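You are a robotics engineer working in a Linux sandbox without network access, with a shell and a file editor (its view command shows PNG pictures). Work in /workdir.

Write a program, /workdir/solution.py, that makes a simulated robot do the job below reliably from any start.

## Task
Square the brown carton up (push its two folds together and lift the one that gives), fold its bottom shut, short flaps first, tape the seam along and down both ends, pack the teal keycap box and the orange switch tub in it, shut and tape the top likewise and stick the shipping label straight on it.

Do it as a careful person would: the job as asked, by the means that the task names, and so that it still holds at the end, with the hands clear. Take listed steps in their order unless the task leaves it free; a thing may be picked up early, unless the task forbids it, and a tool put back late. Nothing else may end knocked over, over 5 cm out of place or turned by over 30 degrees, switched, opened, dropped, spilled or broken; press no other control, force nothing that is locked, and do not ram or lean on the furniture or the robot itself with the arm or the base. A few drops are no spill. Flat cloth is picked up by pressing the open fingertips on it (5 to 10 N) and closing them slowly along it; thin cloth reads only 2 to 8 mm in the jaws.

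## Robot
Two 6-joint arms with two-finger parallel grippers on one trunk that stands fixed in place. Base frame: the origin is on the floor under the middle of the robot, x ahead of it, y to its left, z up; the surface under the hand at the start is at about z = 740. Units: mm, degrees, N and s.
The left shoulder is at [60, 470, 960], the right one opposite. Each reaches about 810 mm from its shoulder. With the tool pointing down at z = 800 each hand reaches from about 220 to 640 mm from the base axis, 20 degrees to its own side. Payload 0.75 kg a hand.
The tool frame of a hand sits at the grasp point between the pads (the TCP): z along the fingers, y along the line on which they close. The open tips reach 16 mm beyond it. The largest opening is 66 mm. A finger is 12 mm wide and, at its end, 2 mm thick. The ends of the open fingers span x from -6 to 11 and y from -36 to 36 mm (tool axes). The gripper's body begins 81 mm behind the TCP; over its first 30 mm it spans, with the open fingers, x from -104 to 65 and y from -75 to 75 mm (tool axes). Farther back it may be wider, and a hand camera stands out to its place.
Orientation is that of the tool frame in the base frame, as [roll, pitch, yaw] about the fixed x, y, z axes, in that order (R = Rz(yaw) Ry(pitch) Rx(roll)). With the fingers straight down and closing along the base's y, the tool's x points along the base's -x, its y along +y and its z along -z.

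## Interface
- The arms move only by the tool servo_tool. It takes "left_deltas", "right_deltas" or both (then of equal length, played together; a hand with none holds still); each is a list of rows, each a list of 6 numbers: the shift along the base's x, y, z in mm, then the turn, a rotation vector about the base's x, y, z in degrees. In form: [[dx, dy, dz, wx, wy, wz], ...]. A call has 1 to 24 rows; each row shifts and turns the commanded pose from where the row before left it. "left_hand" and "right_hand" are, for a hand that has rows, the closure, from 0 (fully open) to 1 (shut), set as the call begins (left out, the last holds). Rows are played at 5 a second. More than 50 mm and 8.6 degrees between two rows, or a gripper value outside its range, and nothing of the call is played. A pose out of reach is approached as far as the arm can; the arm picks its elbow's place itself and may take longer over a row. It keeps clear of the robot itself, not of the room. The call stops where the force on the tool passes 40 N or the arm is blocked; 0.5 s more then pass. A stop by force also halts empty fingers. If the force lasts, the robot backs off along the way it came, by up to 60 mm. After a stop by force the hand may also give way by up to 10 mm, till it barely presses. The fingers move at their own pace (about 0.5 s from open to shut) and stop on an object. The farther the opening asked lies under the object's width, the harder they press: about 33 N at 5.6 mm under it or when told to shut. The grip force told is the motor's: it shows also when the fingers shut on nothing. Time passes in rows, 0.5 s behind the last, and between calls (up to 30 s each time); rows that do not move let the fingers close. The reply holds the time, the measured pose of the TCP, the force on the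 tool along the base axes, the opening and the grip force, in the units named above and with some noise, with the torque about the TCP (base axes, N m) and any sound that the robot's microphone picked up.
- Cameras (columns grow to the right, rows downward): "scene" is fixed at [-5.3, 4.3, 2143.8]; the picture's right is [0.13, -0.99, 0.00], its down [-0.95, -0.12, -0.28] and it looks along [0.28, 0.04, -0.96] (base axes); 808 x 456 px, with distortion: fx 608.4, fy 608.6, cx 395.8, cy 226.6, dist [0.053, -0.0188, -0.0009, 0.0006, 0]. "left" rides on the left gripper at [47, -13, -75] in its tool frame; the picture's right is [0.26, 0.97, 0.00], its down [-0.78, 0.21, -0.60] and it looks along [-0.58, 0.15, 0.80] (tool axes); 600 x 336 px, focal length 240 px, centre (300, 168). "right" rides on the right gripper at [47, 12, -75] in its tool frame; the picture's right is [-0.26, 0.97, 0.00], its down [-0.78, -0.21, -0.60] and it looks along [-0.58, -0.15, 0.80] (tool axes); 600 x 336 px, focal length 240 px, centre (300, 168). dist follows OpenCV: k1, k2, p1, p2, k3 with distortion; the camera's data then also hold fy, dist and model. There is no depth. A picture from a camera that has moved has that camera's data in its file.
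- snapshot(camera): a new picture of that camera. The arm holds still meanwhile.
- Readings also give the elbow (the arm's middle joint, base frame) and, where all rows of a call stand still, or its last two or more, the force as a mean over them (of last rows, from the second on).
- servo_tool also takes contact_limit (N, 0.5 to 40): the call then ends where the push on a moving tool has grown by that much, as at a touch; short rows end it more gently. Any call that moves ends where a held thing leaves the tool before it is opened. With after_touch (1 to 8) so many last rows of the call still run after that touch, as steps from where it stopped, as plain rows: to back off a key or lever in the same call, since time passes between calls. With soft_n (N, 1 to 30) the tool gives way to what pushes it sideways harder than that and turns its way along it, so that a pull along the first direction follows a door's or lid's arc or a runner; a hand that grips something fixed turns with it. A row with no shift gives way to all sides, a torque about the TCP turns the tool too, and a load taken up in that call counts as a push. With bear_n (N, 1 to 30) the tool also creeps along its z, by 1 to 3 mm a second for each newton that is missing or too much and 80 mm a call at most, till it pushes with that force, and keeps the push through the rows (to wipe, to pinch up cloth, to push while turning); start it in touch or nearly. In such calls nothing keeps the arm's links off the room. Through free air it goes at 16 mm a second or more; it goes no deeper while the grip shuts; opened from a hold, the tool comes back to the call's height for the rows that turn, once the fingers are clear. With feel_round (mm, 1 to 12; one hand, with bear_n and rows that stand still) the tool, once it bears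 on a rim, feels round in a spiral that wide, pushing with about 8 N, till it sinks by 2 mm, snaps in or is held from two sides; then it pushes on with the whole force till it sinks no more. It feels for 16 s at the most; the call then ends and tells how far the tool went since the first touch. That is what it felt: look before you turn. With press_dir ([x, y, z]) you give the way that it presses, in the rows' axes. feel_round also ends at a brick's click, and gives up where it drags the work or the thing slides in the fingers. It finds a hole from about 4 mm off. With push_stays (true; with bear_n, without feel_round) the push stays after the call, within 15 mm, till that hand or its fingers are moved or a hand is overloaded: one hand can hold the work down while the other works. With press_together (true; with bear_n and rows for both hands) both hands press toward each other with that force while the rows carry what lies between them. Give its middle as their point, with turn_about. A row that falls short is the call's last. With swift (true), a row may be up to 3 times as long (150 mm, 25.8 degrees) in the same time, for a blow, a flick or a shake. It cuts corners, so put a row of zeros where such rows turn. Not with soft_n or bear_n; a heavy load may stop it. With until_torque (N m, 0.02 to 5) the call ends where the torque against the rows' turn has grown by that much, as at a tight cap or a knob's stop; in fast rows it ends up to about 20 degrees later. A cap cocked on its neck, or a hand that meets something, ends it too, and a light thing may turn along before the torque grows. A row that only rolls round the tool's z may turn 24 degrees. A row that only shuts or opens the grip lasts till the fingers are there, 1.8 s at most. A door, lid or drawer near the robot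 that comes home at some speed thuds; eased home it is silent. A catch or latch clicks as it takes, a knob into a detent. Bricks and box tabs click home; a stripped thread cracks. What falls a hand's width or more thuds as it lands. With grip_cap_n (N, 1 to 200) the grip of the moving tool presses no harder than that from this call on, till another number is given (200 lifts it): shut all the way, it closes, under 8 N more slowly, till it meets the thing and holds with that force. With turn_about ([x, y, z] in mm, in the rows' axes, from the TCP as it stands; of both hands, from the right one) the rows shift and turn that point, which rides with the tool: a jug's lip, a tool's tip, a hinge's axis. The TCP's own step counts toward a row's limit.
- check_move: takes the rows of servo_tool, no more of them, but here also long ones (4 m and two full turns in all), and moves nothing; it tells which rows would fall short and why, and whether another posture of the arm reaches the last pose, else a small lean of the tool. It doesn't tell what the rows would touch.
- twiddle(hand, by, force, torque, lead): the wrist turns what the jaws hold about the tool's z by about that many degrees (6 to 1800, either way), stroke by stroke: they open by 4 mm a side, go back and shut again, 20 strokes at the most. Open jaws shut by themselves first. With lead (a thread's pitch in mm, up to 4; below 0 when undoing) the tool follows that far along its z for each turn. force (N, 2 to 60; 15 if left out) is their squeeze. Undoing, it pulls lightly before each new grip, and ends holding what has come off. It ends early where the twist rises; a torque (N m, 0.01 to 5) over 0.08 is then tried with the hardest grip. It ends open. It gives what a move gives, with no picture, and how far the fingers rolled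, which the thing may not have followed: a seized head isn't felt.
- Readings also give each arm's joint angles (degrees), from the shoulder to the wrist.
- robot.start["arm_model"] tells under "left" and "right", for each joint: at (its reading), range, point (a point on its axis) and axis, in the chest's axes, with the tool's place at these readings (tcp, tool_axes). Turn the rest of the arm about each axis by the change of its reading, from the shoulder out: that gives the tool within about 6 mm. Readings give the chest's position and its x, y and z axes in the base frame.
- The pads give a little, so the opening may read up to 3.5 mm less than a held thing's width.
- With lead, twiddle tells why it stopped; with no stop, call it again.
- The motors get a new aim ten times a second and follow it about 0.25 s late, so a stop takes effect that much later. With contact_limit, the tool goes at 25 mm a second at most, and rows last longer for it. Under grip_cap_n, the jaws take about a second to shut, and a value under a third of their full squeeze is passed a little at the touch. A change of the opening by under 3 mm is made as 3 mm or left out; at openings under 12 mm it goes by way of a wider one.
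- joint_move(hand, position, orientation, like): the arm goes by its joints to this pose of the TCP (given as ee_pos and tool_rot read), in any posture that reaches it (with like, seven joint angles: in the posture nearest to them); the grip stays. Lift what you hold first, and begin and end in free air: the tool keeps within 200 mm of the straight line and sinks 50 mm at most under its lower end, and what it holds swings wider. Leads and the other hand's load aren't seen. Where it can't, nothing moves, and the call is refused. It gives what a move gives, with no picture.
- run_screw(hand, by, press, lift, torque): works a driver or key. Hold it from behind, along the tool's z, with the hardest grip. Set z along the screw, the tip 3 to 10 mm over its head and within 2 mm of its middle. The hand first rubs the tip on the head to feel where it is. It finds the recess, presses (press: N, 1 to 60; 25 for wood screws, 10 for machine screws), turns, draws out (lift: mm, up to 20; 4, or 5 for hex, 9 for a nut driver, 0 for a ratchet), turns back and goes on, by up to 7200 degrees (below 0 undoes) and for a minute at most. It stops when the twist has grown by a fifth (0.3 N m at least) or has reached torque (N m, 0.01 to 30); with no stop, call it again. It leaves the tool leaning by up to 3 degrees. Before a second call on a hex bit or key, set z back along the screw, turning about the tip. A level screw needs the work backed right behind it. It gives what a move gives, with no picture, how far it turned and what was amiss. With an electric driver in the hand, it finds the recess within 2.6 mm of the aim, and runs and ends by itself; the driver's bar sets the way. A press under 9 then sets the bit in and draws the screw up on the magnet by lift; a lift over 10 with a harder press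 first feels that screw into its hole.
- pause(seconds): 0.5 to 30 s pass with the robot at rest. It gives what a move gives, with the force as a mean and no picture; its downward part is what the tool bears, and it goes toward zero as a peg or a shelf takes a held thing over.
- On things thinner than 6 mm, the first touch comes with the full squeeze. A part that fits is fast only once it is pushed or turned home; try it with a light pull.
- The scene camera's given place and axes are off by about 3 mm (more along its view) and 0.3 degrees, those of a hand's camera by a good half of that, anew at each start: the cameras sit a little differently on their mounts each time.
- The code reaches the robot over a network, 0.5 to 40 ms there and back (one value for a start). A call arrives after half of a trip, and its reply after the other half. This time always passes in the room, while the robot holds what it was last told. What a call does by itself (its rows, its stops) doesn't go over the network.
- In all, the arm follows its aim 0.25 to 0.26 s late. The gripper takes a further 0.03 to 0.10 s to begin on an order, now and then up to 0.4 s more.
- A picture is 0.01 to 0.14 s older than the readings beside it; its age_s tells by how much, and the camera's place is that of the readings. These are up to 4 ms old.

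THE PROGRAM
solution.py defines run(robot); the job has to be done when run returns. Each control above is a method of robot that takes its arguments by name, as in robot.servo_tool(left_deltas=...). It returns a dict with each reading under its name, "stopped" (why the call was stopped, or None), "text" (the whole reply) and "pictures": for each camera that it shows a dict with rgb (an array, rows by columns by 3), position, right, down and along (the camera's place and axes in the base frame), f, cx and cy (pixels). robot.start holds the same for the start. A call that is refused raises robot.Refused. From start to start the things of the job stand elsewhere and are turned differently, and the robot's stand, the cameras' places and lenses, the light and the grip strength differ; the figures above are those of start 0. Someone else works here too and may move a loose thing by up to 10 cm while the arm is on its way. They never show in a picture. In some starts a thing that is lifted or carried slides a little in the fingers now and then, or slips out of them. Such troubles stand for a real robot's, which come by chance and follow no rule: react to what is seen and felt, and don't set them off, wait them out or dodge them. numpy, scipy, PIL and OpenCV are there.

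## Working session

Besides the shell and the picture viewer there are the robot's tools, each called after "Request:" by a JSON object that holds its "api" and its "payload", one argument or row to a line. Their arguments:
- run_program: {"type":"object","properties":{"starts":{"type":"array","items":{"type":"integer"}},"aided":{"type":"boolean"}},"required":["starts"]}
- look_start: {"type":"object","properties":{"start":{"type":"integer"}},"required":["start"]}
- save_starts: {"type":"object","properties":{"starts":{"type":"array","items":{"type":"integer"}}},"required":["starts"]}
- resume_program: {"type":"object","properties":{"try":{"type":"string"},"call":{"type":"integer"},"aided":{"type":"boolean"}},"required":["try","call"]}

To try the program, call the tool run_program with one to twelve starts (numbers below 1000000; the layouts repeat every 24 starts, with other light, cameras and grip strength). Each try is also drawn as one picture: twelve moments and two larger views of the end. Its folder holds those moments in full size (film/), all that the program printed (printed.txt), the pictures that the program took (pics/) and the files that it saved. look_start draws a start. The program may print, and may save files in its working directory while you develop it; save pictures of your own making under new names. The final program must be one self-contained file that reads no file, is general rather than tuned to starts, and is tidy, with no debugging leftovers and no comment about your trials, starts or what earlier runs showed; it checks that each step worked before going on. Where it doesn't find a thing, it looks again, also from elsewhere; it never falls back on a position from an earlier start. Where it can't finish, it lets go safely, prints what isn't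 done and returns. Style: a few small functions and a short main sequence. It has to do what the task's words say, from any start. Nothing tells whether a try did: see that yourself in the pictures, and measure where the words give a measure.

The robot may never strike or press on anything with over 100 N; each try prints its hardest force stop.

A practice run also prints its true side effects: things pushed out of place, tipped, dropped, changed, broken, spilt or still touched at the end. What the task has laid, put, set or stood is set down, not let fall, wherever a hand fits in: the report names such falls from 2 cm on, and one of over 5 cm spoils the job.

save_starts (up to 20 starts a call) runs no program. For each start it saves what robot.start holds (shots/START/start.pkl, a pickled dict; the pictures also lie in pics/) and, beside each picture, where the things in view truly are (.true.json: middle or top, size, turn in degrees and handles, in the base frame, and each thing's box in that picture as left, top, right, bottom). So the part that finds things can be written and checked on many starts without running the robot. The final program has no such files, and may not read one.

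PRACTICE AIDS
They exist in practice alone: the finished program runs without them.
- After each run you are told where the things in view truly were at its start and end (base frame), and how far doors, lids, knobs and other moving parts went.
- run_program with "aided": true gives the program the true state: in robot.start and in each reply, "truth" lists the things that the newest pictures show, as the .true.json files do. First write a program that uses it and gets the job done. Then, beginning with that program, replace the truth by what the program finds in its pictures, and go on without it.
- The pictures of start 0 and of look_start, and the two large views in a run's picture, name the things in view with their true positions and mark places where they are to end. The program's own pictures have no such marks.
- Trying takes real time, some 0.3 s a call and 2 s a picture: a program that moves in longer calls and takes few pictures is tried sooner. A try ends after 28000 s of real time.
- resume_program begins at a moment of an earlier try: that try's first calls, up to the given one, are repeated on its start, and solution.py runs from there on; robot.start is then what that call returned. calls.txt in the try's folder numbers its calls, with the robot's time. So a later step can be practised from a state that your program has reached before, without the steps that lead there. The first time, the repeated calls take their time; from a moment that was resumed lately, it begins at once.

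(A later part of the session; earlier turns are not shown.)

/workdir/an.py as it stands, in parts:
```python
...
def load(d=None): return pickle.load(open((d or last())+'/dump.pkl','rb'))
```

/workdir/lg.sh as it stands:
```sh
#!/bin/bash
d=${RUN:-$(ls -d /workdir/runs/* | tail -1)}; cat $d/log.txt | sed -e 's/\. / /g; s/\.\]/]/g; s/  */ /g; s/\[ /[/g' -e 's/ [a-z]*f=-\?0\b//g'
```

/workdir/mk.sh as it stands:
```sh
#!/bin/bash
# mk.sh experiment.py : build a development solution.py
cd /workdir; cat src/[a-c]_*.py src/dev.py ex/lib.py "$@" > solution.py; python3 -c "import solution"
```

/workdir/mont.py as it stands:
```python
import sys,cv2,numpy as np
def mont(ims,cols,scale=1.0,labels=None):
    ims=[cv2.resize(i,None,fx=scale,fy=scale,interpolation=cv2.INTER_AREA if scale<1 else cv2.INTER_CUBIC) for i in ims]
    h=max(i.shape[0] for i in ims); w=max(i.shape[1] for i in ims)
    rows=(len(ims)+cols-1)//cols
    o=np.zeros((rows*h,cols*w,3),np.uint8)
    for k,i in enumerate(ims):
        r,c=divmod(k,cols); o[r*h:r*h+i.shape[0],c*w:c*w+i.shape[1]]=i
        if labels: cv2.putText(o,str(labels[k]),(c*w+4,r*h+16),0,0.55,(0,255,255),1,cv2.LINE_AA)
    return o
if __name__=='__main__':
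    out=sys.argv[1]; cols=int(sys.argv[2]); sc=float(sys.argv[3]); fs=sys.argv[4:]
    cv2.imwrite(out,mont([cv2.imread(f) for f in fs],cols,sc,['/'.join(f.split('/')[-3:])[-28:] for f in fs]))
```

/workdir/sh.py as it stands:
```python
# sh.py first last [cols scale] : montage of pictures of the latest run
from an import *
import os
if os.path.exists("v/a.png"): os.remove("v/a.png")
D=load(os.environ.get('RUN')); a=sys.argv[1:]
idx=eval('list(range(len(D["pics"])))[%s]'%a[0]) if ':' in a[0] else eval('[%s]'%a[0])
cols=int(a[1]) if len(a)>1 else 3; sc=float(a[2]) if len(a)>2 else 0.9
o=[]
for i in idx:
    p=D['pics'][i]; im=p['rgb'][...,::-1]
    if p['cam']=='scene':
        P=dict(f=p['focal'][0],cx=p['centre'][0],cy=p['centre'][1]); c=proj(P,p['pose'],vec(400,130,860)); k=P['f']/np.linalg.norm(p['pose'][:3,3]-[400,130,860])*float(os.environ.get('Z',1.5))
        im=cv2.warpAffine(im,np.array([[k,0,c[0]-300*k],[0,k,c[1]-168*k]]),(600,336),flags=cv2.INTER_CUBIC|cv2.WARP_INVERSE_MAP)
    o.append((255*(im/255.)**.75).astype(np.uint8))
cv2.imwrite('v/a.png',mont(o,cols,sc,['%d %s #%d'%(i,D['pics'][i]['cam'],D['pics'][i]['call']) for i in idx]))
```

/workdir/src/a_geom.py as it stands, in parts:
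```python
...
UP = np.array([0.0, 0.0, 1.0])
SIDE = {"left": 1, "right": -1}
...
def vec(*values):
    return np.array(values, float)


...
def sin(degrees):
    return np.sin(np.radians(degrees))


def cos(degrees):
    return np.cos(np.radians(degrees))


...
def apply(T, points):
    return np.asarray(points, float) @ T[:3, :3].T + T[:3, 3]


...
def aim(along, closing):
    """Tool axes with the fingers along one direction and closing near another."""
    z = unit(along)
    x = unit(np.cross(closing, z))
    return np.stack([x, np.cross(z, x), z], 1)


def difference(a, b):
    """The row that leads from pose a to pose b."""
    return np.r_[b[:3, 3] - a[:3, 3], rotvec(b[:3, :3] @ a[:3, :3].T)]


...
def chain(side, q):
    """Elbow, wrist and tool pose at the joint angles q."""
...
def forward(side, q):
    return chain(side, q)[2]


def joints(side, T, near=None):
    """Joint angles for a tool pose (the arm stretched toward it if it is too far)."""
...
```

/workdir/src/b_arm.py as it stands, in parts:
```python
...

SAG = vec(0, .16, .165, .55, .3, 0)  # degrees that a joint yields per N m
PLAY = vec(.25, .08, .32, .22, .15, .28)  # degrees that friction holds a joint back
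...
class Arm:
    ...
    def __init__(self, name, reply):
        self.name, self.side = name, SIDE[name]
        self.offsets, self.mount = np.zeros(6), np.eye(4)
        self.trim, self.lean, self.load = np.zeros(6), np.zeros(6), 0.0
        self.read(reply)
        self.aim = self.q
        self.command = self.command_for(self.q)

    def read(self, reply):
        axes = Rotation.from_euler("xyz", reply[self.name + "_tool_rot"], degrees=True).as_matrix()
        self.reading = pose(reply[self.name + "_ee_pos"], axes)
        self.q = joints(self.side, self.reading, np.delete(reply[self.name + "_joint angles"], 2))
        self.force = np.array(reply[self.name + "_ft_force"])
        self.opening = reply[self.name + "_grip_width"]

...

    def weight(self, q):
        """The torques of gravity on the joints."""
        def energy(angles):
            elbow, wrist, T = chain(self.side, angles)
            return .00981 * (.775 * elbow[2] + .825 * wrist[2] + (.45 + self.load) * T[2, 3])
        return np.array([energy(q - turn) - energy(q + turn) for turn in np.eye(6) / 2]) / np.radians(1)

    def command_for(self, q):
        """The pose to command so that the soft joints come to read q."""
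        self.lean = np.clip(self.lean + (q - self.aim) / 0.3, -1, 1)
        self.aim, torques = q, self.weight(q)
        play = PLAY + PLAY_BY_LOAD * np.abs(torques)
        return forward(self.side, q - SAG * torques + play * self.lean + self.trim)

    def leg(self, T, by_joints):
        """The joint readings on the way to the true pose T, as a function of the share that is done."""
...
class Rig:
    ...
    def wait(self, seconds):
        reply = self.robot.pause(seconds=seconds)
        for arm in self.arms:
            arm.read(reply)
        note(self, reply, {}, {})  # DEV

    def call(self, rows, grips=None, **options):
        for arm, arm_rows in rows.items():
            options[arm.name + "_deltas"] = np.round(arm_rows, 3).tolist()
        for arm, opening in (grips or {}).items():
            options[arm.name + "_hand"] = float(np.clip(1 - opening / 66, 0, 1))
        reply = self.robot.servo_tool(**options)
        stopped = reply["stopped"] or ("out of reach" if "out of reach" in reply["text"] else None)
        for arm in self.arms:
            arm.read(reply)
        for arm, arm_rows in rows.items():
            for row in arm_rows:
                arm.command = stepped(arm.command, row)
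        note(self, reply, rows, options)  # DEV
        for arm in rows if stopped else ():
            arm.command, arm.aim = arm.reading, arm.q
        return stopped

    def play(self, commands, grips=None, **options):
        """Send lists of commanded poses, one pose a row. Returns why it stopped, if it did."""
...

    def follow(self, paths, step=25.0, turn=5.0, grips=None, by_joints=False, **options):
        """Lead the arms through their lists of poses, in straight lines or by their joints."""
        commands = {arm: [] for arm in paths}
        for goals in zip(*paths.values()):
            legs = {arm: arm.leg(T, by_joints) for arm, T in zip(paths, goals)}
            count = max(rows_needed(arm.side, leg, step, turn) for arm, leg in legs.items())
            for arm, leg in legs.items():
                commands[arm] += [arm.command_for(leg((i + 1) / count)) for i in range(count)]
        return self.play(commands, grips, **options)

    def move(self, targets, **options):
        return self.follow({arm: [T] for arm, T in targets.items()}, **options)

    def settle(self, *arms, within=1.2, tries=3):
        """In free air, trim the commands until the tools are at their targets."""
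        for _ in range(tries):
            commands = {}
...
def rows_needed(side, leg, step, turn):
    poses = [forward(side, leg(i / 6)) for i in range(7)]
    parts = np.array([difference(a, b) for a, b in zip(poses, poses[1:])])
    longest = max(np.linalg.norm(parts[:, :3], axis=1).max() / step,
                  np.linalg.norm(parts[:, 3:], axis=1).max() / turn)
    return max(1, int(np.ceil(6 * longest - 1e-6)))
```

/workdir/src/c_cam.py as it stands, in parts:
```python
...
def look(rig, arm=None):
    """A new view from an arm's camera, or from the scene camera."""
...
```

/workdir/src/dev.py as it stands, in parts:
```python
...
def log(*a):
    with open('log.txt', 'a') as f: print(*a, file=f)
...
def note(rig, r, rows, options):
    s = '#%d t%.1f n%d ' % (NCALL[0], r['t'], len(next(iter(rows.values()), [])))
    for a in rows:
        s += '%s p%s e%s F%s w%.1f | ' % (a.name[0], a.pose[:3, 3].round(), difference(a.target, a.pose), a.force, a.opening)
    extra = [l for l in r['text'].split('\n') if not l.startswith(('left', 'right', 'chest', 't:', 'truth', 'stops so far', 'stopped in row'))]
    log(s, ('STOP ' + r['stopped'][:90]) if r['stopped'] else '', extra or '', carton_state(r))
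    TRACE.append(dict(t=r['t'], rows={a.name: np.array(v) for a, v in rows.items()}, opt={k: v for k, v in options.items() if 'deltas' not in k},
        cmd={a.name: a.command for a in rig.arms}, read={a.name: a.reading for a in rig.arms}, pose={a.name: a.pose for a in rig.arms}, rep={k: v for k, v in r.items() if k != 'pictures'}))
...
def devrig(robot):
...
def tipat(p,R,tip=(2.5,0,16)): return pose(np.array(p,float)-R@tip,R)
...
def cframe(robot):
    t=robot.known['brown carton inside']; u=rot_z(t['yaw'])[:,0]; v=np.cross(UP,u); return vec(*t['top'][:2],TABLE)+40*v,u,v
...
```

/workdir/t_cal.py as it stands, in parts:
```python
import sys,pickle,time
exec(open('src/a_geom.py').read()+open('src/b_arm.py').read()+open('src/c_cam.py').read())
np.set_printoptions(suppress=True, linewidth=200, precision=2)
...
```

```bash
cd /workdir; ./lg.sh | cut -c1-210; python3 sh.py :
```

```text
[3.4 29.9 124.8 69.5 40.1 -139.6] [28.9 51.1 84 76.5 52.8 145.9] [46 55.2 47.9 56.7 51.4 -169.1]
#1 t64.3 n24 l p[377 352 924] e[-28.4 23.3 74.5 7.3 15.1 17.3] F[1.5 -0.5 2.8] w65.9 | r p[472 -282 950] e[12.4 -209 82.1 -11.5 -54 38.4] F[-7.3 -1.8 -0.2] w65.5 | I[385 188 818] y-82 lw=2 bw=178 
#2 t67.7 n14 l p[406 329 848] e[0.5 1 -1.1 0.7 -0.6 0.6] F[1.1 0 3 ] w65.9 | r p[462 -74 872] e[2.4 -1.1 4.3 0.8 -0.7 0.2] F[-6.3 -4.3 2.2] w65.5 | I[385 188 818] y-82 lw=2 bw=178 
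#3 t69.0 n4 l p[404 331 769] e[-1.7 2.2 -2.6 0.7 0.4 0.6] F[-4.3 -0.5 3.4] w65.9 | r p[463 -73 795] e[3.2 -0.2 4.7 0.7 -0.3 -0.1] F[-6.6 -4.2 3.3] w65.5 | I[385 188 818] y-82 lw=2 bw=178 
#4 t69.8 n1 l p[407 328 771] e[1.6 -0.3 -0.3 -0.1 -0.6 -0.1] F[-4.7 -0.3 2.2] w65.9 | r p[460 -74 789] e[0.5 -0.8 -1.2 0.3 -0.2 -0.3] F[0.9 -0.1 2.1] w65.5 | I[385 188 818] y-82 lw=2 bw=178 
#5 t70.5 n1 l p[406 328 772] e[0.2 -0.6 0.7 -0.1 0.1 -0.4] F[-1.3 -0.2 -4.8] w65.9 | r p[459 -73 789] e[-0.1 0.3 -0.7 -0.2 0.3 -0.1] F[-7.6 -4.5 3.1] w65.5 | I[385 188 818] y-82 lw=2 bw=178 
#6 t71.5 n2 l p[407 323 761] e[1.1 -0.9 1.7 0 -0.3 0 ] F[-4.7 0.6 4.1] w65.9 | r p[461 -67 779] e[1.9 0.7 1.5 0.2 -0.2 0.2] F[-3.8 -2.7 3 ] w65.5 | I[385 188 818] y-82 lw=2 bw=178 
#7 snap 0 left C[424 193 742] y-82 t0 I[385 188 818] y-82 lw=2 bw=178 
#8 snap 1 right C[424 193 742] y-82 t0 I[385 188 818] y-82 rw=2 lw=2 bw=178 
#9 t72.7 n3 l p[410 310 761] e[1.6 -0.7 1.5 -0.1 -0.2 -0.3] F[-5.5 2 4.5] w65.9 | C[424 193 742] y-82 t0 I[385 188 818] y-82 rw=2 lw=2 bw=178 
#10 t74.6 n7 r p[458 -39 778] e[4.2 -3.8 -0.3 0 0.2 -0.4] F[-7.1 -6.9 3.2] w65.7 | C[423 199 743] y-82 t1 I[384 194 820] y-82 rw=2 lw=2 bw=178 
#11 snap 2 right C[423 199 743] y-82 t1 I[384 194 820] y-82 rw=2 lw=2 bw=178 
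#12 snap 3 scene C[423 199 743] y-82 t1 I[384 194 820] y-82 rw=2 lw=2 bw=178 
#13 t75.7 n2 r p[458 -35 788] e[4.1 -2.5 -1.1 -0.3 0 -0.3] F[3.6 0.4 -5.3] w65.7 | C[423 199 747] y-82 t3 I[384 197 823] y-82 rw=2 lw=2 bw=178 
#14 t76.6 n2 r p[459 -33 800] e[5 -2.1 -0.7 -0.2 -0.1 -0.4] F[7.7 4 -6.1] w65.7 | C[424 199 750] y-82 t5 I[384 199 827] y-82 rw=2 lw=2 bw=178 
#15 snap 4 scene C[424 199 750] y-82 t5 I[384 199 827] y-82 rw=2 lw=2 bw=178 
#16 snap 5 right C[424 199 750] y-82 t5 I[383 199 827] y-82 rw=2 lw=2 bw=178 
#17 t77.8 n3 r p[455 -28 820] e[2.6 -2.8 -2.2 -0.6 0.5 -0.1] F[-0.1 -1.7 -5 ] w65.7 | C[423 199 757] y-83 t8 I[382 205 832] y-83 rw=2 lw=2 bw=178 
#18 t79.0 n3 r p[453 -19 840] e[1.7 -3.3 -2.6 -0.4 0.1 -0.1] F[-0.2 -1.5 -4.9] w65.7 | C[423 200 763] y-82 t12 I[382 210 838] y-82 rw=2 lw=2 bw=178 
#19 t80.5 n5 r p[450 3 867] e[1.1 -1.9 -3 -0.3 0.4 -0.1] F[0 -2 -4.2] w65.7 | C[423 202 773] y-82 t17 I[381 219 846] y-82 rw=2 bw=178 lw=2 
#20 snap 6 scene C[424 202 773] y-82 t17 I[381 219 846] y-82 rw=2 bw=178 lw=2 
#21 snap 7 right C[424 202 773] y-82 t17 I[381 219 846] y-82 rw=2 bw=178 lw=2 
#22 t82.2 n5 r p[446 30 891] e[1.1 -1.3 0.1 -0.3 -0.1 -0 ] F[-8.3 -7.6 1.3] w65.7 | C[423 205 782] y-82 t23 I[380 229 853] y-82 rw=2 bw=178 lw=2 
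FAILED the right arm does not reach [441 62 904]
```

View /workdir/v/a.png

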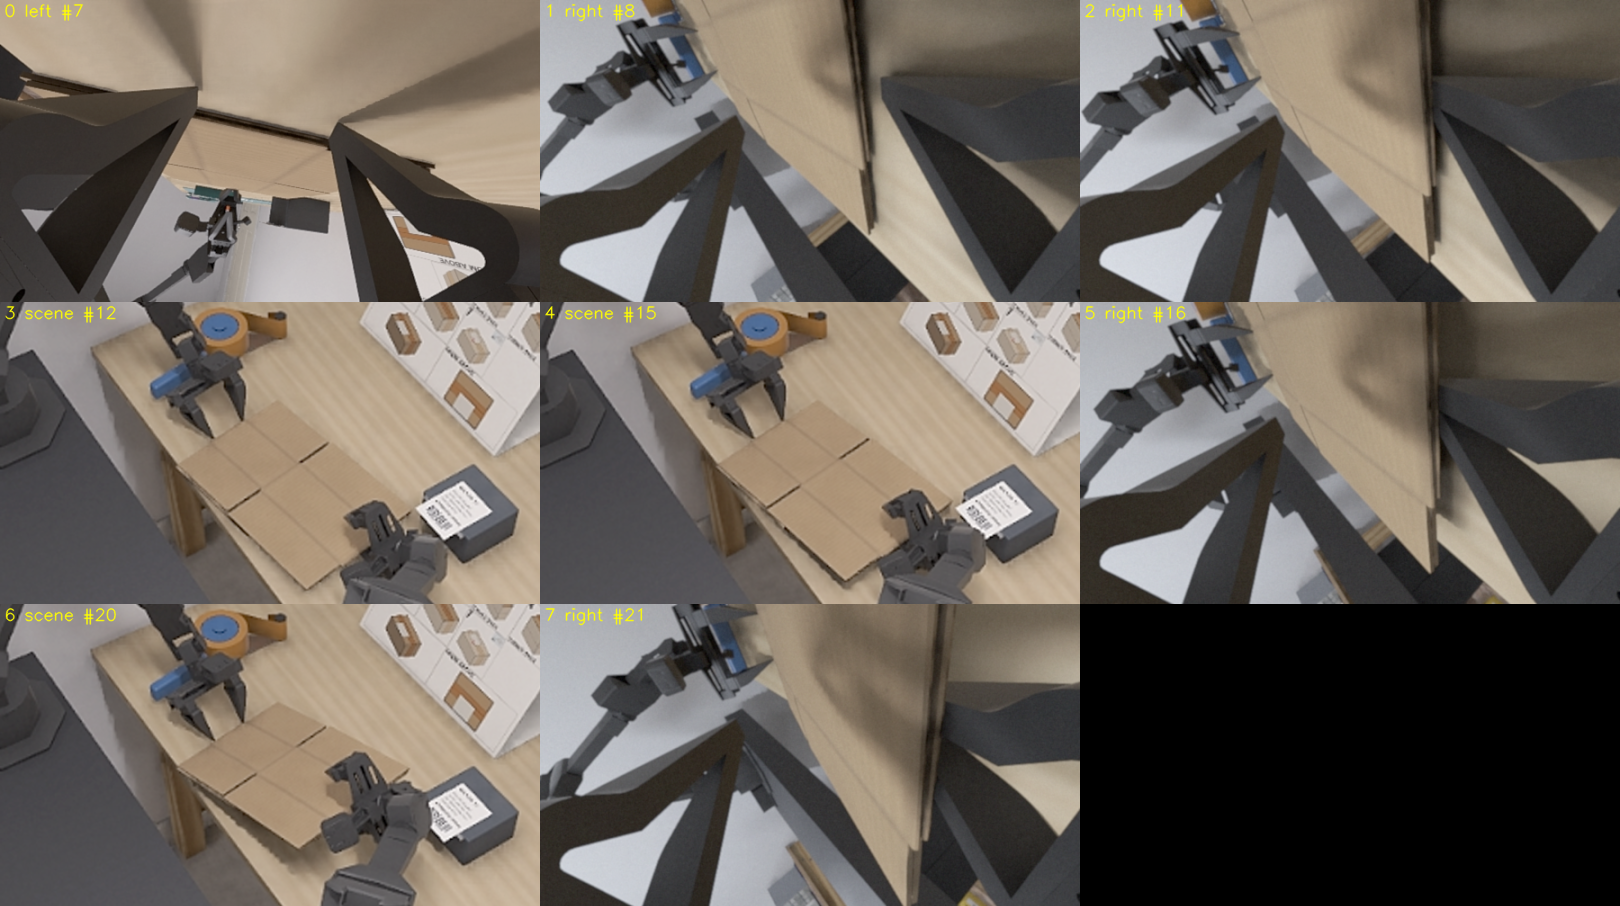

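```bash
cd /workdir; cat > ex/e2.py <<'E'
def main(robot):
    rig=devrig(robot); L,R=rig.arms
    c,u,v=cframe(robot)
    def RL(t): return aim(u*sin(t)-UP*cos(t),-u)
    def RR(t): return aim(-u*sin(t)-UP*cos(t)+v*.25*sin(t),-u)
    lf=c-105*u; cr=c+105*u
    l=lambda d,z,t=25: tipat(lf-d*u+z*UP,RL(t),(2.5,0,16))
    r=lambda rad,th,z=0,t=20: tipat(cr+rad*(cos(th)*u+sin(th)*UP)+z*UP,RR(t),(2.5,-33,16))
    log(joints(1,l(30,2)),joints(-1,r(170,0)),joints(-1,r(135,95,0,50)))
    rig.move({L:l(20,90),R:r(170,0,90)},by_joints=True,grips={L:0})
    rig.move({L:l(20,12),R:r(170,0,12)}); rig.settle(L,R)
    rig.move({L:l(15,0),R:r(165,0,0)},step=8)
    for d in (0,8,16,24,32):
        rig.move({L:l(-d,0),R:r(150-d,0,0)},step=5)
        log(robot.known['brown carton back wall'])
    look(rig,L); look(rig,R); look(rig)
    for z in (5,10,20):
        rig.move({R:r(150-d,0,z)},step=5)
        log(robot.known['brown carton back wall'])
    look(rig,L); look(rig,R); look(rig)
E
./mk.sh ex/e2.py; cat > lg.sh <<'E'
#!/bin/bash
d=${RUN:-$(ls -d /workdir/runs/* | tail -1)}; cat $d/log.txt | sed -e 's/\. / /g; s/\.\]/]/g; s/  */ /g; s/\[ /[/g; s/ \]/]/g' -e 's/ [a-z]*f=-\?0\b//g' -e 's/ w6[56]\.[0-9]//g'
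E
sed -i "s/a.pose\[:3, 3\].round(), difference(a.target, a.pose), a.force, a.opening/a.pose[:3, 3].round(), difference(a.target, a.pose).round()+0, a.force.round()+0, a.opening/" src/dev.py; ./mk.sh ex/e2.py
```

```text
(no output)
```

Request:
{"api": "resume_program", "payload": {
  "try": "011_start9",
  "call": 37,
  "aided": true
}}

```text
start 9: the program ran to its end; ended at 79 s after 21 calls; force stops 0; side effects: parcel is still touched; parcel right is still touched; parcel left is still touched; picture: runs/013_start9/film.png
truly, at the start (base frame, mm): teal keycap box middle [364.0, -174.0, 756.0], turned 49.0 degrees; brown carton inside top [472.0, 248.0, 818.0], turned -95.0 degrees; orange switch tub middle [513.0, -202.0, 771.0], turned -179.0 degrees; shipping label middle [604.0, -105.0, 815.0], turned -90.0 degrees; brown carton right bottom flap middle [417.0, 72.0, 744.0], turned to -0.0 degrees (shut 90.0, open 0.0); brown carton back bottom flap middle [415.0, 103.0, 751.0], turned to 0.0 degrees (shut 90.0, open 0.0); brown carton front bottom flap middle [428.0, 252.0, 742.0], turned to 0.0 degrees (shut 90.0, open 0.0); brown carton left bottom flap middle [434.0, 282.0, 748.0], turned to 0.0 degrees (shut 90.0, open 0.0); brown carton back wall middle [499.0, 96.0, 751.0], turned to 178.0 degrees (shut 90.0, open 0.0); label feeder middle [637.0, -105.0, 777.0], turned -90.0 degrees; brown carton left wall middle [514.0, 275.0, 748.0], turned to 2.0 degrees (shut 90.0, open 0.0); brown carton back top flap middle [583.0, 89.0, 751.0], turned to 0.0 degrees (shut 90.0, open 0.0); brown carton front top flap middle [595.0, 238.0, 742.0], turned to 0.0 degrees (shut 90.0, open 0.0); brown carton left top flap middle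 [593.0, 269.0, 748.0], turned to 0.0 degrees (shut 90.0, open 0.0)
truly, at the end (base frame, mm): brown carton middle [436.0, 192.0, 742.0], turned -80.0 degrees; teal keycap box middle [447.0, -341.0, 756.0], turned 0.0 degrees; brown carton inside top [396.0, 185.0, 819.0], turned -80.0 degrees; orange switch tub middle [500.0, -419.0, 771.0], turned -179.0 degrees; shipping label middle [604.0, -105.0, 815.0], turned -90.0 degrees; brown carton back wall middle [461.0, 45.0, 763.0], turned to 173.6 degrees (shut 90.0, open 0.0); brown carton left wall middle [430.0, 222.0, 754.0], turned to 6.4 degrees (shut 90.0, open 0.0); brown carton right bottom flap middle [387.0, 1.0, 751.0], turned to 0.1 degrees (shut 90.0, open 0.0); brown carton left top flap middle [509.0, 236.0, 755.0], turned to 0.0 degrees (shut 90.0, open 0.0); brown carton back top flap middle [544.0, 59.0, 764.0], turned to 0.0 degrees (shut 90.0, open 0.0); brown carton back bottom flap middle [378.0, 31.0, 763.0], turned to 0.0 degrees (shut 90.0, open 0.0); brown carton left bottom flap middle [352.0, 208.0, 754.0], turned to 0.0 degrees (shut 90.0, open 0.0); brown carton front top flap middle [518.0, 206.0, 742.0], turned to 0.0 degrees (shut 90.0, open 0.0); brown carton front bottom flap middle [353.0, 177.0, 742.0], turned to 0.2 degrees (shut 90.0, open 0.0); label feeder middle [637.0, -105.0, 777.0], turned -90.0 degrees; blue tape gun middle [480.0, 489.0, 769.0], turned 10.0 degrees
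truly, parts that move: brown carton right bottom flap turns from 90 (shut) to 0 (open) degrees: -0 at the start, -0 to 0.1 on the way, 0.1 at the end; brown carton back bottom flap turns from 90 (shut) to 0 (open) degrees: 0 at the start, 0 to 0 on the way, 0 at the end; brown carton front bottom flap turns from 90 (shut) to 0 (open) degrees: 0 at the start, 0 to 0.2 on the way, 0.2 at the end; brown carton left bottom flap turns from 90 (shut) to 0 (open) degrees: 0 at the start, 0 to 0 on the way, 0 at the end; brown carton back wall turns from 90 (shut) to 0 (open) degrees: 178 at the start, 173.6 to 178 on the way, 173.6 at the end; brown carton left wall turns from 90 (shut) to 0 (open) degrees: 2 at the start, 2 to 6.4 on the way, 6.4 at the end; brown carton back top flap turns from 90 (shut) to 0 (open) degrees: 0 at the start, 0 to 0 on the way, 0 at the end; brown carton front top flap turns from 90 (shut) to 0 (open) degrees: 0 at the start, 0 to 0 on the way, 0 at the end
```

```bash
cd /workdir; ./lg.sh | grep -v snap| cut -c1-210; python3 sh.py : 3 .7
```

```text
[8.8 27.5 122.9 49.9 31.9 -26.7] [41.5 49.6 71.7 19.6 45 20.3] [50.4 48.2 57.2 44.5 37.7 7.8]
#1 t64.3 n24 l p[397 342 894] e[-11 18 49 3 -2 -6] F[2 0 3] w0.0 | r p[503 -207 924] e[44 -154 67 -4 -2 -7] F[-8 -4 -1] | C[424 193 742] y-82 t0 I[385 188 818] y-82 lw=2 bw=178 
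#2 t66.3 n7 l p[410 325 844] e[1 0 0 0 0 0] F[2 1 3] w0.0 | r p[460 -53 860] e[1 0 4 0 0 0] F[-7 -7 1] | C[424 193 742] y-82 t0 I[385 188 818] y-82 lw=2 bw=178 
#3 t67.8 n4 l p[408 325 764] e[0 1 -2 1 0 0] F[0 0 3] w0.0 | r p[460 -53 781] e[1 1 3 0 0 0] F[2 2 2] | C[424 193 742] y-82 t0 I[385 188 818] y-82 bw=178 lw=2 
#4 t68.5 n1 l p[409 324 766] e[0 0 -1 0 0 0] F[4 -2 -5] w0.0 | r p[458 -55 776] e[-1 -2 -2 0 0 0] F[-2 -2 2] | C[424 193 742] y-82 t0 I[385 188 818] y-82 bw=178 lw=2 
#5 t69.3 n1 r p[461 -54 779] e[2 0 1 0 0 0] F[0 1 -4] | C[424 193 742] y-82 t0 I[385 188 818] y-82 bw=178 lw=2 
#6 t70.0 n1 r p[460 -52 780] e[1 1 1 0 0 0] F[8 8 -3] | C[424 193 742] y-82 t0 I[385 188 818] y-82 bw=178 lw=2 
#7 t71.0 n2 l p[410 322 757] e[1 2 3 0 0 0] F[-9 5 10] w0.0 | r p[460 -48 768] e[1 1 1 0 0 0] F[-8 -8 2] | C[424 193 742] y-82 t0 I[385 188 818] y-82 bw=178 lw=2 
#8 t72.1 n3 l p[412 320 757] e[1 15 2 0 0 1] F[-16 14 18] w0.0 | r p[458 -35 767] e[2 -1 1 0 0 0] F[-8 -8 2] | C[424 193 742] y-82 t0 I[385 188 818] y-82 bw=178 lw=2 
{'name': 'brown carton back wall', 'centre': [444.0, 44.0, 751.0], 'moves': 'turns', 'axis': [-0.99, -0.14, 0.0], 'pivot': [458.0, -60.0, 749.0], 'now': 178.0, 'shut_open': [90.0, 0.0]}
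#9 t73.1 n2 l p[418 307 757] e[5 10 2 0 0 1] F[-7 8 6] w0.0 | r p[459 -30 766] e[3 -4 0 -1 0 0] F[-10 -11 4] | C[423 197 742] y-82 t0 I[384 192 818] y-82 bw=178 lw=2 
{'name': 'brown carton back wall', 'centre': [444.0, 49.0, 751.0], 'moves': 'turns', 'axis': [-0.99, -0.14, 0.0], 'pivot': [459.0, -55.0, 749.0], 'now': 178.0, 'shut_open': [90.0, 0.0]}
#10 t74.0 n2 l p[420 306 757] e[6 17 2 0 0 2] F[-10 13 10] w0.0 | r p[463 -30 766] e[9 -12 0 -1 0 -1] F[-10 -16 6] | C[425 196 742] y-82 t0 I[386 190 819] y-82 bw=178 lw=2 
{'name': 'brown carton back wall', 'centre': [447.0, 48.0, 751.0], 'moves': 'turns', 'axis': [-0.99, -0.15, 0.0], 'pivot': [463.0, -56.0, 749.0], 'now': 178.0, 'shut_open': [90.0, 0.0]}
#11 t75.0 n2 l p[422 305 756] e[7 24 2 0 0 2] F[-12 18 14] w0.0 | r p[468 -30 766] e[15 -20 -1 -1 0 -2] F[-12 -21 8] | C[428 195 742] y-81 t0 I[389 189 818] y-81 bw=178 lw=2 
{'name': 'brown carton back wall', 'centre': [451.0, 47.0, 751.0], 'moves': 'turns', 'axis': [-0.99, -0.15, 0.0], 'pivot': [467.0, -57.0, 749.0], 'now': 178.0, 'shut_open': [90.0, 0.0]}
#12 t75.9 n2 l p[425 304 756] e[9 31 2 0 0 3] F[-17 23 21] w0.0 | r p[474 -30 765] e[22 -28 -1 -2 1 -2] F[-16 -27 12] | C[432 195 742] y-81 t0 I[392 188 819] y-81 bw=178 lw=2 
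{'name': 'brown carton back wall', 'centre': [456.0, 47.0, 751.0], 'moves': 'turns', 'axis': [-0.99, -0.16, 0.0], 'pivot': [473.0, -57.0, 749.0], 'now': 178.0, 'shut_open': [90.0, 0.0]}
#16 t77.0 n2 r p[478 -32 766] e[26 -30 -6 -2 0 -2] F[3 -10 -3] | C[434 193 742] y-80 t0 I[395 186 818] y-80 bw=178 lw=2 
{'name': 'brown carton back wall', 'centre': [459.0, 45.0, 751.0], 'moves': 'turns', 'axis': [-0.99, -0.17, 0.0], 'pivot': [477.0, -59.0, 749.0], 'now': 178.0, 'shut_open': [90.0, 0.0]}
#17 t77.9 n2 r p[479 -32 768] e[26 -31 -9 -2 0 -2] F[10 -3 -5] | C[435 192 742] y-80 t0 I[396 186 819] y-80 bw=178 lw=2 
{'name': 'brown carton back wall', 'centre': [460.0, 44.0, 752.0], 'moves': 'turns', 'axis': [-0.99, -0.17, 0.0], 'pivot': [477.0, -59.0, 751.0], 'now': 178.0, 'shut_open': [90.0, 0.0]}
#18 t79.1 n3 r p[480 -32 778] e[28 -31 -9 -2 0 -2] F[8 -6 -6] | C[436 192 742] y-80 t0 I[396 185 819] y-80 bw=173 lw=6 
{'name': 'brown carton back wall', 'centre': [461.0, 45.0, 763.0], 'moves': 'turns', 'axis': [-0.99, -0.17, 0.0], 'pivot': [479.0, -59.0, 761.0], 'now': 173.7, 'shut_open': [90.0, 0.0]}
```

View /workdir/v/a.png

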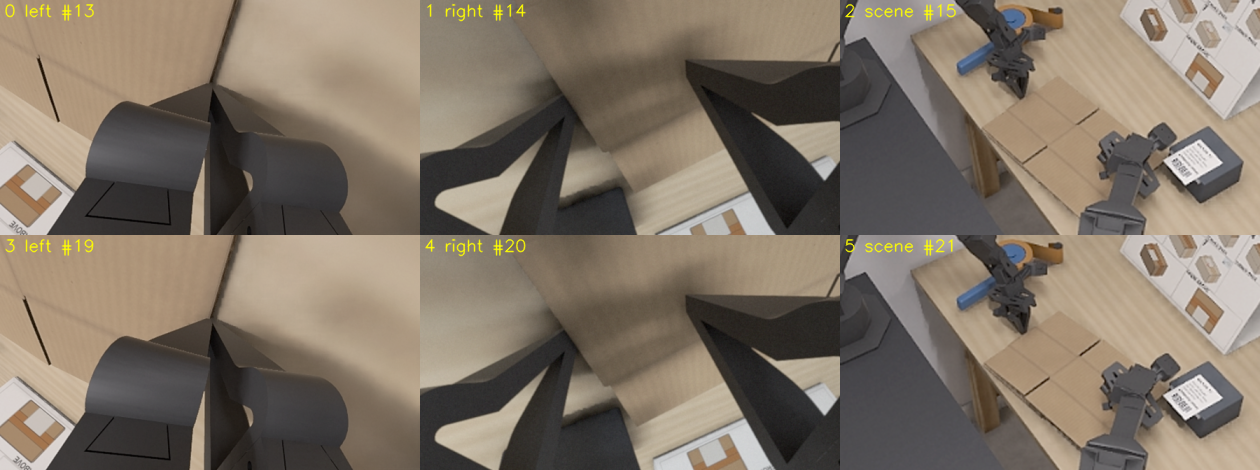

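```bash
cd /workdir; cat > fr3.py <<'E'
from an import *
np.set_printoptions(precision=3)
def jac(s,q):
    return np.array([difference(forward(s,q-d),forward(s,q+d)) for d in np.eye(6)*.05]).T*10*np.array([1e-3/np.radians(1)]*3+[1]*3)[:,None]
def basis(s,q):
    def en(a):
        e,w,T=chain(s,a); return .00981*np.array([e[2],w[2],T[2,3],T[2,0]*10])
    return np.array([en(q-t)-en(q+t) for t in np.eye(6)/2])/np.radians(1)
for h in SIDE:
    s=SIDE[h]; T=load('runs/011_start9')['trace']+load('runs/012_start9')['trace']+load('runs/013_start9')['trace']
    Q=np.array([joints(s,t['cmd'][h]) for t in T]); M=np.array([joints(s,t['read'][h]) for t in T])
    tau=np.array([jac(s,m).T@np.r_[t['rep'][h+'_ft_force'],t['rep'][h+'_ft_torque']] for m,t in zip(M,T)]); B=np.array([basis(s,m) for m in M])
    G=B[:,:,:3]@[.775,.825,.45]
    for j in range(6):
        A=np.c_[tau[:,j],G[:,j],np.ones(len(T))]; y=(M-Q)[:,j]; ok=np.abs(y)<6
        x=least_squares(lambda x:np.r_[(A@x-y)[ok],x*1e-3],np.zeros(3),loss='soft_l1',f_scale=.05).x
        print(h,j,x,'res',np.median(np.abs(A@x-y)).round(3),'tau range',tau[:,j].min().round(2),tau[:,j].max().round(2))
E
python3 fr3.py
```

```text
left 0 [ 0.867 -0.     0.041] res 0.155 tau range -5.45 1.08
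left 1 [0.247 0.092 0.309] res 0.096 tau range -3.17 2.11
left 2 [ 0.211  0.383 -0.573] res 0.09 tau range -3.8 6.16
left 3 [ 0.721  0.589 -0.264] res 0.117 tau range -1.98 0.35
left 4 [ 0.324  1.628 -0.037] res 0.126 tau range -2.69 2.48
left 5 [3.906 0.    0.177] res 0.18 tau range -0.21 0.12
right 0 [ 0.645  0.    -0.009] res 0.277 tau range -5.95 1.28
right 1 [0.439 0.065 0.682] res 0.255 tau range -4.04 3.24
right 2 [ 0.153  0.58  -1.338] res 0.192 tau range -3.11 6.01
right 3 [ 0.79  -1.662 -0.42 ] res 0.103 tau range -1.9 0.35
right 4 [ 0.191 -0.04  -0.1  ] res 0.179 tau range -1.93 5.42
right 5 [3.004 0.    0.04 ] res 0.265 tau range -0.14 0.17
```

```bash
cd /workdir; python3 - <<'E'
s=open('src/b_arm.py').read()
s=s.replace("SAG = vec(0, .16, .165, .55, .3, 0)  # degrees that a joint yields per N m","SAG = vec(.8, .16, .165, .6, .3, 3.2)  # degrees that a joint yields per N m")
s=s.replace("        self.trim, self.lean, self.load = np.zeros(6), np.zeros(6), 0.0\n","        self.trim, self.lean = np.zeros(6), np.zeros(6)\n        self.load, self.load_at = 0.0, np.zeros(3)  # the weight that it carries, and where in the tool's frame\n        self.push, self.push_at = np.zeros(3), np.zeros(3)  # the force that it is to exert, and where\n")
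s=s.replace('''    def weight(self, q):
        """The torques of gravity on the joints."""
        def energy(angles):
            elbow, wrist, T = chain(self.side, angles)
            return .00981 * (.775 * elbow[2] + .825 * wrist[2] + (.45 + self.load) * T[2, 3])
        return np.array([energy(q - turn) - energy(q + turn) for turn in np.eye(6) / 2]) / np.radians(1)
''','''    def torques(self, q):
        """The torques that the arm's weight, its load and its push put on the joints."""
        def work(angles):
            elbow, wrist, T = chain(self.side, angles)
            lifting = 7.6 * elbow[2] + 8.1 * wrist[2] + 4.4 * T[2, 3] + self.load * apply(T, self.load_at)[2]
            return (lifting + self.push @ apply(T, self.push_at)) / 1000
        return np.array([work(q - turn) - work(q + turn) for turn in np.eye(6) / 2]) / np.radians(1)
''')
s=s.replace('''    def command_for(self, q):
        """The pose to command so that the soft joints come to read q."""
        self.lean = np.clip(self.lean + (q - self.aim) / 0.3, -1, 1)
        self.aim, torques = q, self.weight(q)
''','''    def command_for(self, q, push=None):
        """The pose to command so that the soft joints come to read q."""
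        self.lean = np.clip(self.lean + (q - self.aim) / 0.3, -1, 1)
        self.aim, self.push = q, self.push if push is None else push
        torques = self.torques(q)
''')
a=s.index("    def follow("); b=s.index("    def move(")
s=s[:a]+'''    def follow(self, paths, step=25.0, turn=5.0, grips=None, by_joints=False, **options):
        """Lead the arms through their lists of poses, in straight lines or by their joints.

        A pose may come paired with the force that the tool is to exert there."""
        commands = {arm: [] for arm in paths}
        for goals in zip(*paths.values()):
            goals = {arm: goal if isinstance(goal, tuple) else (goal, np.zeros(3)) for arm, goal in zip(paths, goals)}
            legs = {arm: arm.leg(T, by_joints) for arm, (T, _) in goals.items()}
            count = max(max(rows_needed(arm.side, legs[arm], step, turn), int(np.linalg.norm(push - arm.push) / 3))
                        for arm, (_, push) in goals.items())
            for arm, (_, push) in goals.items():
                pushes = np.linspace(arm.push, push, count + 1)
                commands[arm] += [arm.command_for(legs[arm](i / count), pushes[i]) for i in range(1, count + 1)]
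        return self.play(commands, grips, **options)

'''+s[b:]
s=s.replace("            arm.command, arm.aim = arm.reading, arm.q\n","            arm.command, arm.aim, arm.push = arm.reading, arm.q, np.zeros(3)\n")
open('src/b_arm.py','w').write(s)
E
cat > ex/e2.py <<'E'
def main(robot):
    rig=devrig(robot); L,R=rig.arms
    c,u,v=cframe(robot)
    def RL(t): return aim(u*sin(t)-UP*cos(t),-u)
    def RR(t): return aim(-u*sin(t)-UP*cos(t)+v*.25*sin(t),-u)
    lf=c-105*u; cr=c+105*u
    l=lambda d,z,t=25: tipat(lf-d*u+z*UP,RL(t),(2.5,0,16))
    r=lambda rad,th,z=0,t=20: tipat(cr+rad*(cos(th)*u+sin(th)*UP)+z*UP,RR(t),(2.5,-33,16))
    rig.move({L:l(20,90),R:r(170,0,90)},by_joints=True,grips={L:0})
    rig.move({L:l(20,12),R:r(170,0,12)}); rig.settle(L,R)
    rig.move({L:l(15,1),R:r(165,0,1)},step=8)
    rig.move({L:l(0,1),R:r(148,0,1)},step=5)
    rig.move({L:(l(0,1),20*u),R:(r(148,0,1),-20*u)})
    for th,rad,F,t in [(3,148,20,20),(6,148,18,20),(12,146,10,22),(20,143,5,26),(30,140,3,32),(45,136,1,40),(60,132,1,46),(75,130,1,50),(90,130,1,52)]:
        rig.move({L:(l(0,1,25+th/4.5),F*u),R:(r(rad,th,1,t),-F*u)},step=8)
        if th in(12,45,90): look(rig)
    for th in (90,100,110):
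        rig.move({R:r(130,th,1,52)},step=8)
        rig.move({R:r(130,50,1,48)},step=10); rig.wait(3)
    look(rig)
E
./mk.sh ex/e2.py
```

```text
(no output)
```

Request:
{"api": "resume_program", "payload": {
  "try": "011_start9",
  "call": 37,
  "aided": true
}}

```text
start 9: the program ran to its end; ended at 112 s after 31 calls; force stops 0; side effects: parcel right is still touched; picture: runs/014_start9/film.png
truly, at the start (base frame, mm): teal keycap box middle [364.0, -174.0, 756.0], turned 49.0 degrees; brown carton inside top [472.0, 248.0, 818.0], turned -95.0 degrees; orange switch tub middle [513.0, -202.0, 771.0], turned -179.0 degrees; shipping label middle [604.0, -105.0, 815.0], turned -90.0 degrees; brown carton right bottom flap middle [417.0, 72.0, 744.0], turned to -0.0 degrees (shut 90.0, open 0.0); brown carton back bottom flap middle [415.0, 103.0, 751.0], turned to 0.0 degrees (shut 90.0, open 0.0); brown carton front bottom flap middle [428.0, 252.0, 742.0], turned to 0.0 degrees (shut 90.0, open 0.0); brown carton left bottom flap middle [434.0, 282.0, 748.0], turned to 0.0 degrees (shut 90.0, open 0.0); brown carton back wall middle [499.0, 96.0, 751.0], turned to 178.0 degrees (shut 90.0, open 0.0); label feeder middle [637.0, -105.0, 777.0], turned -90.0 degrees; brown carton left wall middle [514.0, 275.0, 748.0], turned to 2.0 degrees (shut 90.0, open 0.0); brown carton back top flap middle [583.0, 89.0, 751.0], turned to 0.0 degrees (shut 90.0, open 0.0); brown carton front top flap middle [595.0, 238.0, 742.0], turned to 0.0 degrees (shut 90.0, open 0.0); brown carton left top flap middle [593.0, 269.0, 748.0], turned to 0.0 degrees (shut 90.0, open 0.0)
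truly, at the end (base frame, mm): brown carton middle [425.0, 204.0, 742.0], turned -83.0 degrees; teal keycap box middle [447.0, -341.0, 756.0], turned 0.0 degrees; brown carton inside top [386.0, 199.0, 818.0], turned -83.0 degrees; orange switch tub middle [500.0, -419.0, 771.0], turned -179.0 degrees; shipping label middle [604.0, -105.0, 815.0], turned -90.0 degrees; brown carton left wall middle [418.0, 262.0, 802.0], turned to 49.9 degrees (shut 90.0, open 0.0); brown carton right wall middle [444.0, 51.0, 800.0], turned to 49.9 degrees (shut 90.0, open 0.0); brown carton back wall middle [437.0, 109.0, 860.0], turned to 130.1 degrees (shut 90.0, open 0.0); brown carton left top flap middle [497.0, 272.0, 802.0], turned to 0.0 degrees (shut 90.0, open 0.0); brown carton right bottom flap middle [365.0, 41.0, 800.0], turned to 0.3 degrees (shut 90.0, open 0.0); brown carton left bottom flap middle [338.0, 252.0, 802.0], turned to -0.1 degrees (shut 90.0, open 0.0); brown carton back bottom flap middle [354.0, 98.0, 860.0], turned to 0.0 degrees (shut 90.0, open 0.0); brown carton right top flap middle [523.0, 61.0, 800.0], turned to -0.0 degrees (shut 90.0, open 0.0); brown carton back top flap middle [520.0, 119.0, 860.0], turned to 0.0 degrees (shut 90.0, open 0.0); brown carton front top flap middle [508.0, 215.0, 742.0], turned to 0.5 degrees (shut 90.0, open 0.0); brown carton front bottom flap middle [342.0, 194.0, 742.0], turned to 0.5 degrees (shut 90.0, open 0.0)
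truly, parts that move: brown carton right bottom flap turns from 90 (shut) to 0 (open) degrees: -0 at the start, -0 to 0.3 on the way, 0.3 at the end; brown carton back bottom flap turns from 90 (shut) to 0 (open) degrees: 0 at the start, 0 to 0 on the way, 0 at the end; brown carton front bottom flap turns from 90 (shut) to 0 (open) degrees: 0 at the start, 0 to 0.6 on the way, 0.5 at the end; brown carton left bottom flap turns from 90 (shut) to 0 (open) degrees: 0 at the start, -0.1 to 0 on the way, -0.1 at the end; brown carton back wall turns from 90 (shut) to 0 (open) degrees: 178 at the start, 88.6 to 178 on the way, 130.1 at the end; brown carton left wall turns from 90 (shut) to 0 (open) degrees: 2 at the start, 2 to 91.4 on the way, 49.9 at the end; brown carton back top flap turns from 90 (shut) to 0 (open) degrees: 0 at the start, 0 to 0 on the way, 0 at the end; brown carton front top flap turns from 90 (shut) to 0 (open) degrees: 0 at the start, 0 to 0.5 on the way, 0.5 at the end
```

```bash
cd /workdir; ./lg.sh | grep -v snap| cut -c1-210; python3 sh.py : 4 .7
```

```text
#1 t64.3 n24 l p[397 343 893] e[-12 19 49 3 -2 -6] F[1 0 2] w0.0 | r p[503 -207 923] e[44 -154 67 -4 -2 -8] F[-8 -4 -1] | C[424 193 742] y-82 t0 I[385 188 818] y-82 lw=2 bw=178 
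#2 t66.3 n7 l p[410 325 844] e[1 1 0 0 0 0] F[2 1 3] w0.0 | r p[461 -52 861] e[1 1 4 0 0 0] F[-7 -7 0] | C[424 193 742] y-82 t0 I[385 188 818] y-82 lw=2 bw=178 
#3 t67.6 n4 l p[410 325 766] e[1 1 -1 1 0 0] F[2 -1 3] w0.0 | r p[460 -52 782] e[0 1 4 0 0 0] F[2 2 2] | C[424 193 742] y-82 t0 I[385 188 818] y-82 bw=178 lw=2 
#4 t68.4 n1 l p[408 324 765] e[-1 0 -1 0 1 0] F[0 -1 2] w0.0 | r p[461 -54 777] e[1 -1 -1 0 0 0] F[1 1 3] | C[424 193 742] y-82 t0 I[385 188 818] y-82 bw=178 lw=2 
#5 t69.2 n1 l p[409 325 767] e[0 1 0 0 0 0] F[7 -1 -4] w0.0 | r p[458 -57 775] e[-1 -4 -3 -1 1 0] F[2 0 -3] | C[424 193 742] y-82 t0 I[385 188 818] y-82 bw=178 lw=2 
#6 t70.0 n1 r p[464 -49 783] e[4 4 5 1 -1 0] F[0 -1 -4] | C[424 193 742] y-82 t0 I[385 188 818] y-82 bw=178 lw=2 
#7 t70.9 n2 l p[408 320 757] e[-1 1 2 0 0 0] F[-8 4 8] w0.0 | r p[462 -44 772] e[4 4 4 1 0 0] F[-7 -6 2] | C[424 193 742] y-82 t0 I[385 188 818] y-82 bw=178 lw=2 
#8 t72.3 n4 l p[412 318 757] e[0 13 1 0 0 1] F[-14 14 17] w0.0 | r p[461 -30 771] e[5 1 4 1 -1 0] F[-8 -8 2] | C[423 198 742] y-82 t0 I[383 193 818] y-82 bw=178 lw=2 
#9 t74.0 n6 l p[417 311 757] e[5 7 1 0 -1 1] F[-8 25 8] w0.0 | r p[454 -26 771] e[-2 6 4 0 -1 1] F[-3 -26 5] | C[424 203 742] y-84 t0 I[385 198 818] y-84 bw=178 lw=2 
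#10 t74.8 n1 l p[418 310 757] e[6 5 2 1 -2 0] F[-1 23 6] w0.0 | r p[453 -28 772] e[-4 4 -3 -1 0 1] F[5 -18 -6] | C[424 201 742] y-84 t0 I[385 197 819] y-84 bw=178 lw=2 
#11 t75.6 n1 l p[416 308 757] e[5 3 2 1 -1 -1] F[0 19 6] w0.0 | r p[453 -28 779] e[-3 3 -4 -1 0 2] F[4 -19 -5] | C[423 200 742] y-84 t0 I[384 195 819] y-84 bw=175 lw=4 
#12 t76.8 n3 l p[414 308 757] e[3 3 2 0 -1 0] F[4 11 4] w0.0 | r p[454 -27 797] e[-1 0 -2 -1 0 1] F[13 0 -3] | C[423 200 742] y-83 t0 I[383 195 819] y-83 lw=11 bw=168 
#14 t78.0 n3 l p[414 309 757] e[3 3 2 0 -1 0] F[0 7 5] w0.0 | r p[459 -26 817] e[6 -5 -2 0 0 0] F[11 2 -3] | C[424 200 745] y-82 t2 I[385 197 822] y-82 lw=14 bw=165 
#15 t79.4 n4 l p[415 312 757] e[3 6 2 0 -1 0] F[2 6 5] w0.0 | r p[464 -22 842] e[13 -10 0 -1 -1 -1] F[11 2 -2] | C[426 203 752] y-81 t5 I[387 204 829] y-81 lw=14 bw=165 
#16 t81.0 n5 l p[416 316 756] e[5 9 2 0 -1 1] F[0 5 6] w0.0 | r p[461 -1 873] e[15 -10 3 0 -1 -1] F[10 3 -1] | C[428 205 743] y-81 t1 I[388 199 819] y-81 lw=39 bw=140 
#18 t82.6 n5 l p[416 317 756] e[5 9 2 0 -1 1] F[0 6 7] w0.0 | r p[456 29 903] e[16 -6 14 1 -2 -1] F[-1 -6 2] | C[429 204 742] y-81 t0 I[390 198 819] y-81 lw=58 bw=122 
#19 t84.1 n5 l p[416 317 755] e[5 9 2 0 -1 1] F[1 5 5] w0.0 | r p[450 61 921] e[15 -4 20 2 -2 -1] F[-6 -10 8] | C[429 204 743] y-81 t0 I[390 197 819] y-81 lw=73 bw=106 
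#20 t85.7 n5 l p[416 318 754] e[5 9 2 0 -1 1] F[-1 4 8] w0.0 | r p[444 95 928] e[14 -2 22 2 -2 -1] F[-4 -9 8] | C[429 204 743] y-81 t1 I[390 197 820] y-81 lw=87 bw=92 
#22 t86.5 n1 r p[443 97 928] e[14 0 23 2 -2 -1] F[-3 -7 7] | C[429 204 743] y-81 t1 I[390 197 820] y-81 lw=88 bw=91 rw=88 
#23 t88.8 n9 r p[444 18 877] e[2 2 2 0 -1 0] F[7 8 -5] | C[426 204 743] y-82 t1 I[386 200 820] y-82 lw=48 rw=48 bw=132 
#24 t92.3 n0 C[426 204 743] y-82 t1 I[386 200 820] y-82 lw=48 rw=48 bw=132 
#25 t95.7 n14 r p[439 112 908] e[12 -7 4 0 -1 -1] F[-8 -15 3] | C[430 204 752] y-80 t5 I[390 204 829] y-80 lw=89 rw=89 bw=90 
#26 t98.5 n11 r p[445 18 877] e[2 1 2 1 0 0] F[8 8 -5] | C[426 204 742] y-83 t0 I[386 199 819] y-83 lw=49 rw=49 bw=130 
#27 t102.0 n0 C[426 204 742] y-83 t0 I[386 199 819] y-83 lw=49 rw=49 bw=130 
#28 t105.8 n16 r p[460 116 899] e[37 -25 1 -1 -1 -3] F[-9 -24 1] | C[440 206 749] y-75 t3 I[401 200 826] y-75 lw=91 rw=91 bw=88 
#29 t108.9 n13 r p[444 18 878] e[1 1 3 0 -1 0] F[9 7 -5] | C[425 204 742] y-83 t0 I[386 199 818] y-83 lw=50 rw=50 bw=130 
#30 t112.5 n0 C[425 204 742] y-83 t0 I[386 199 818] y-83 lw=49 rw=49 bw=130 
```

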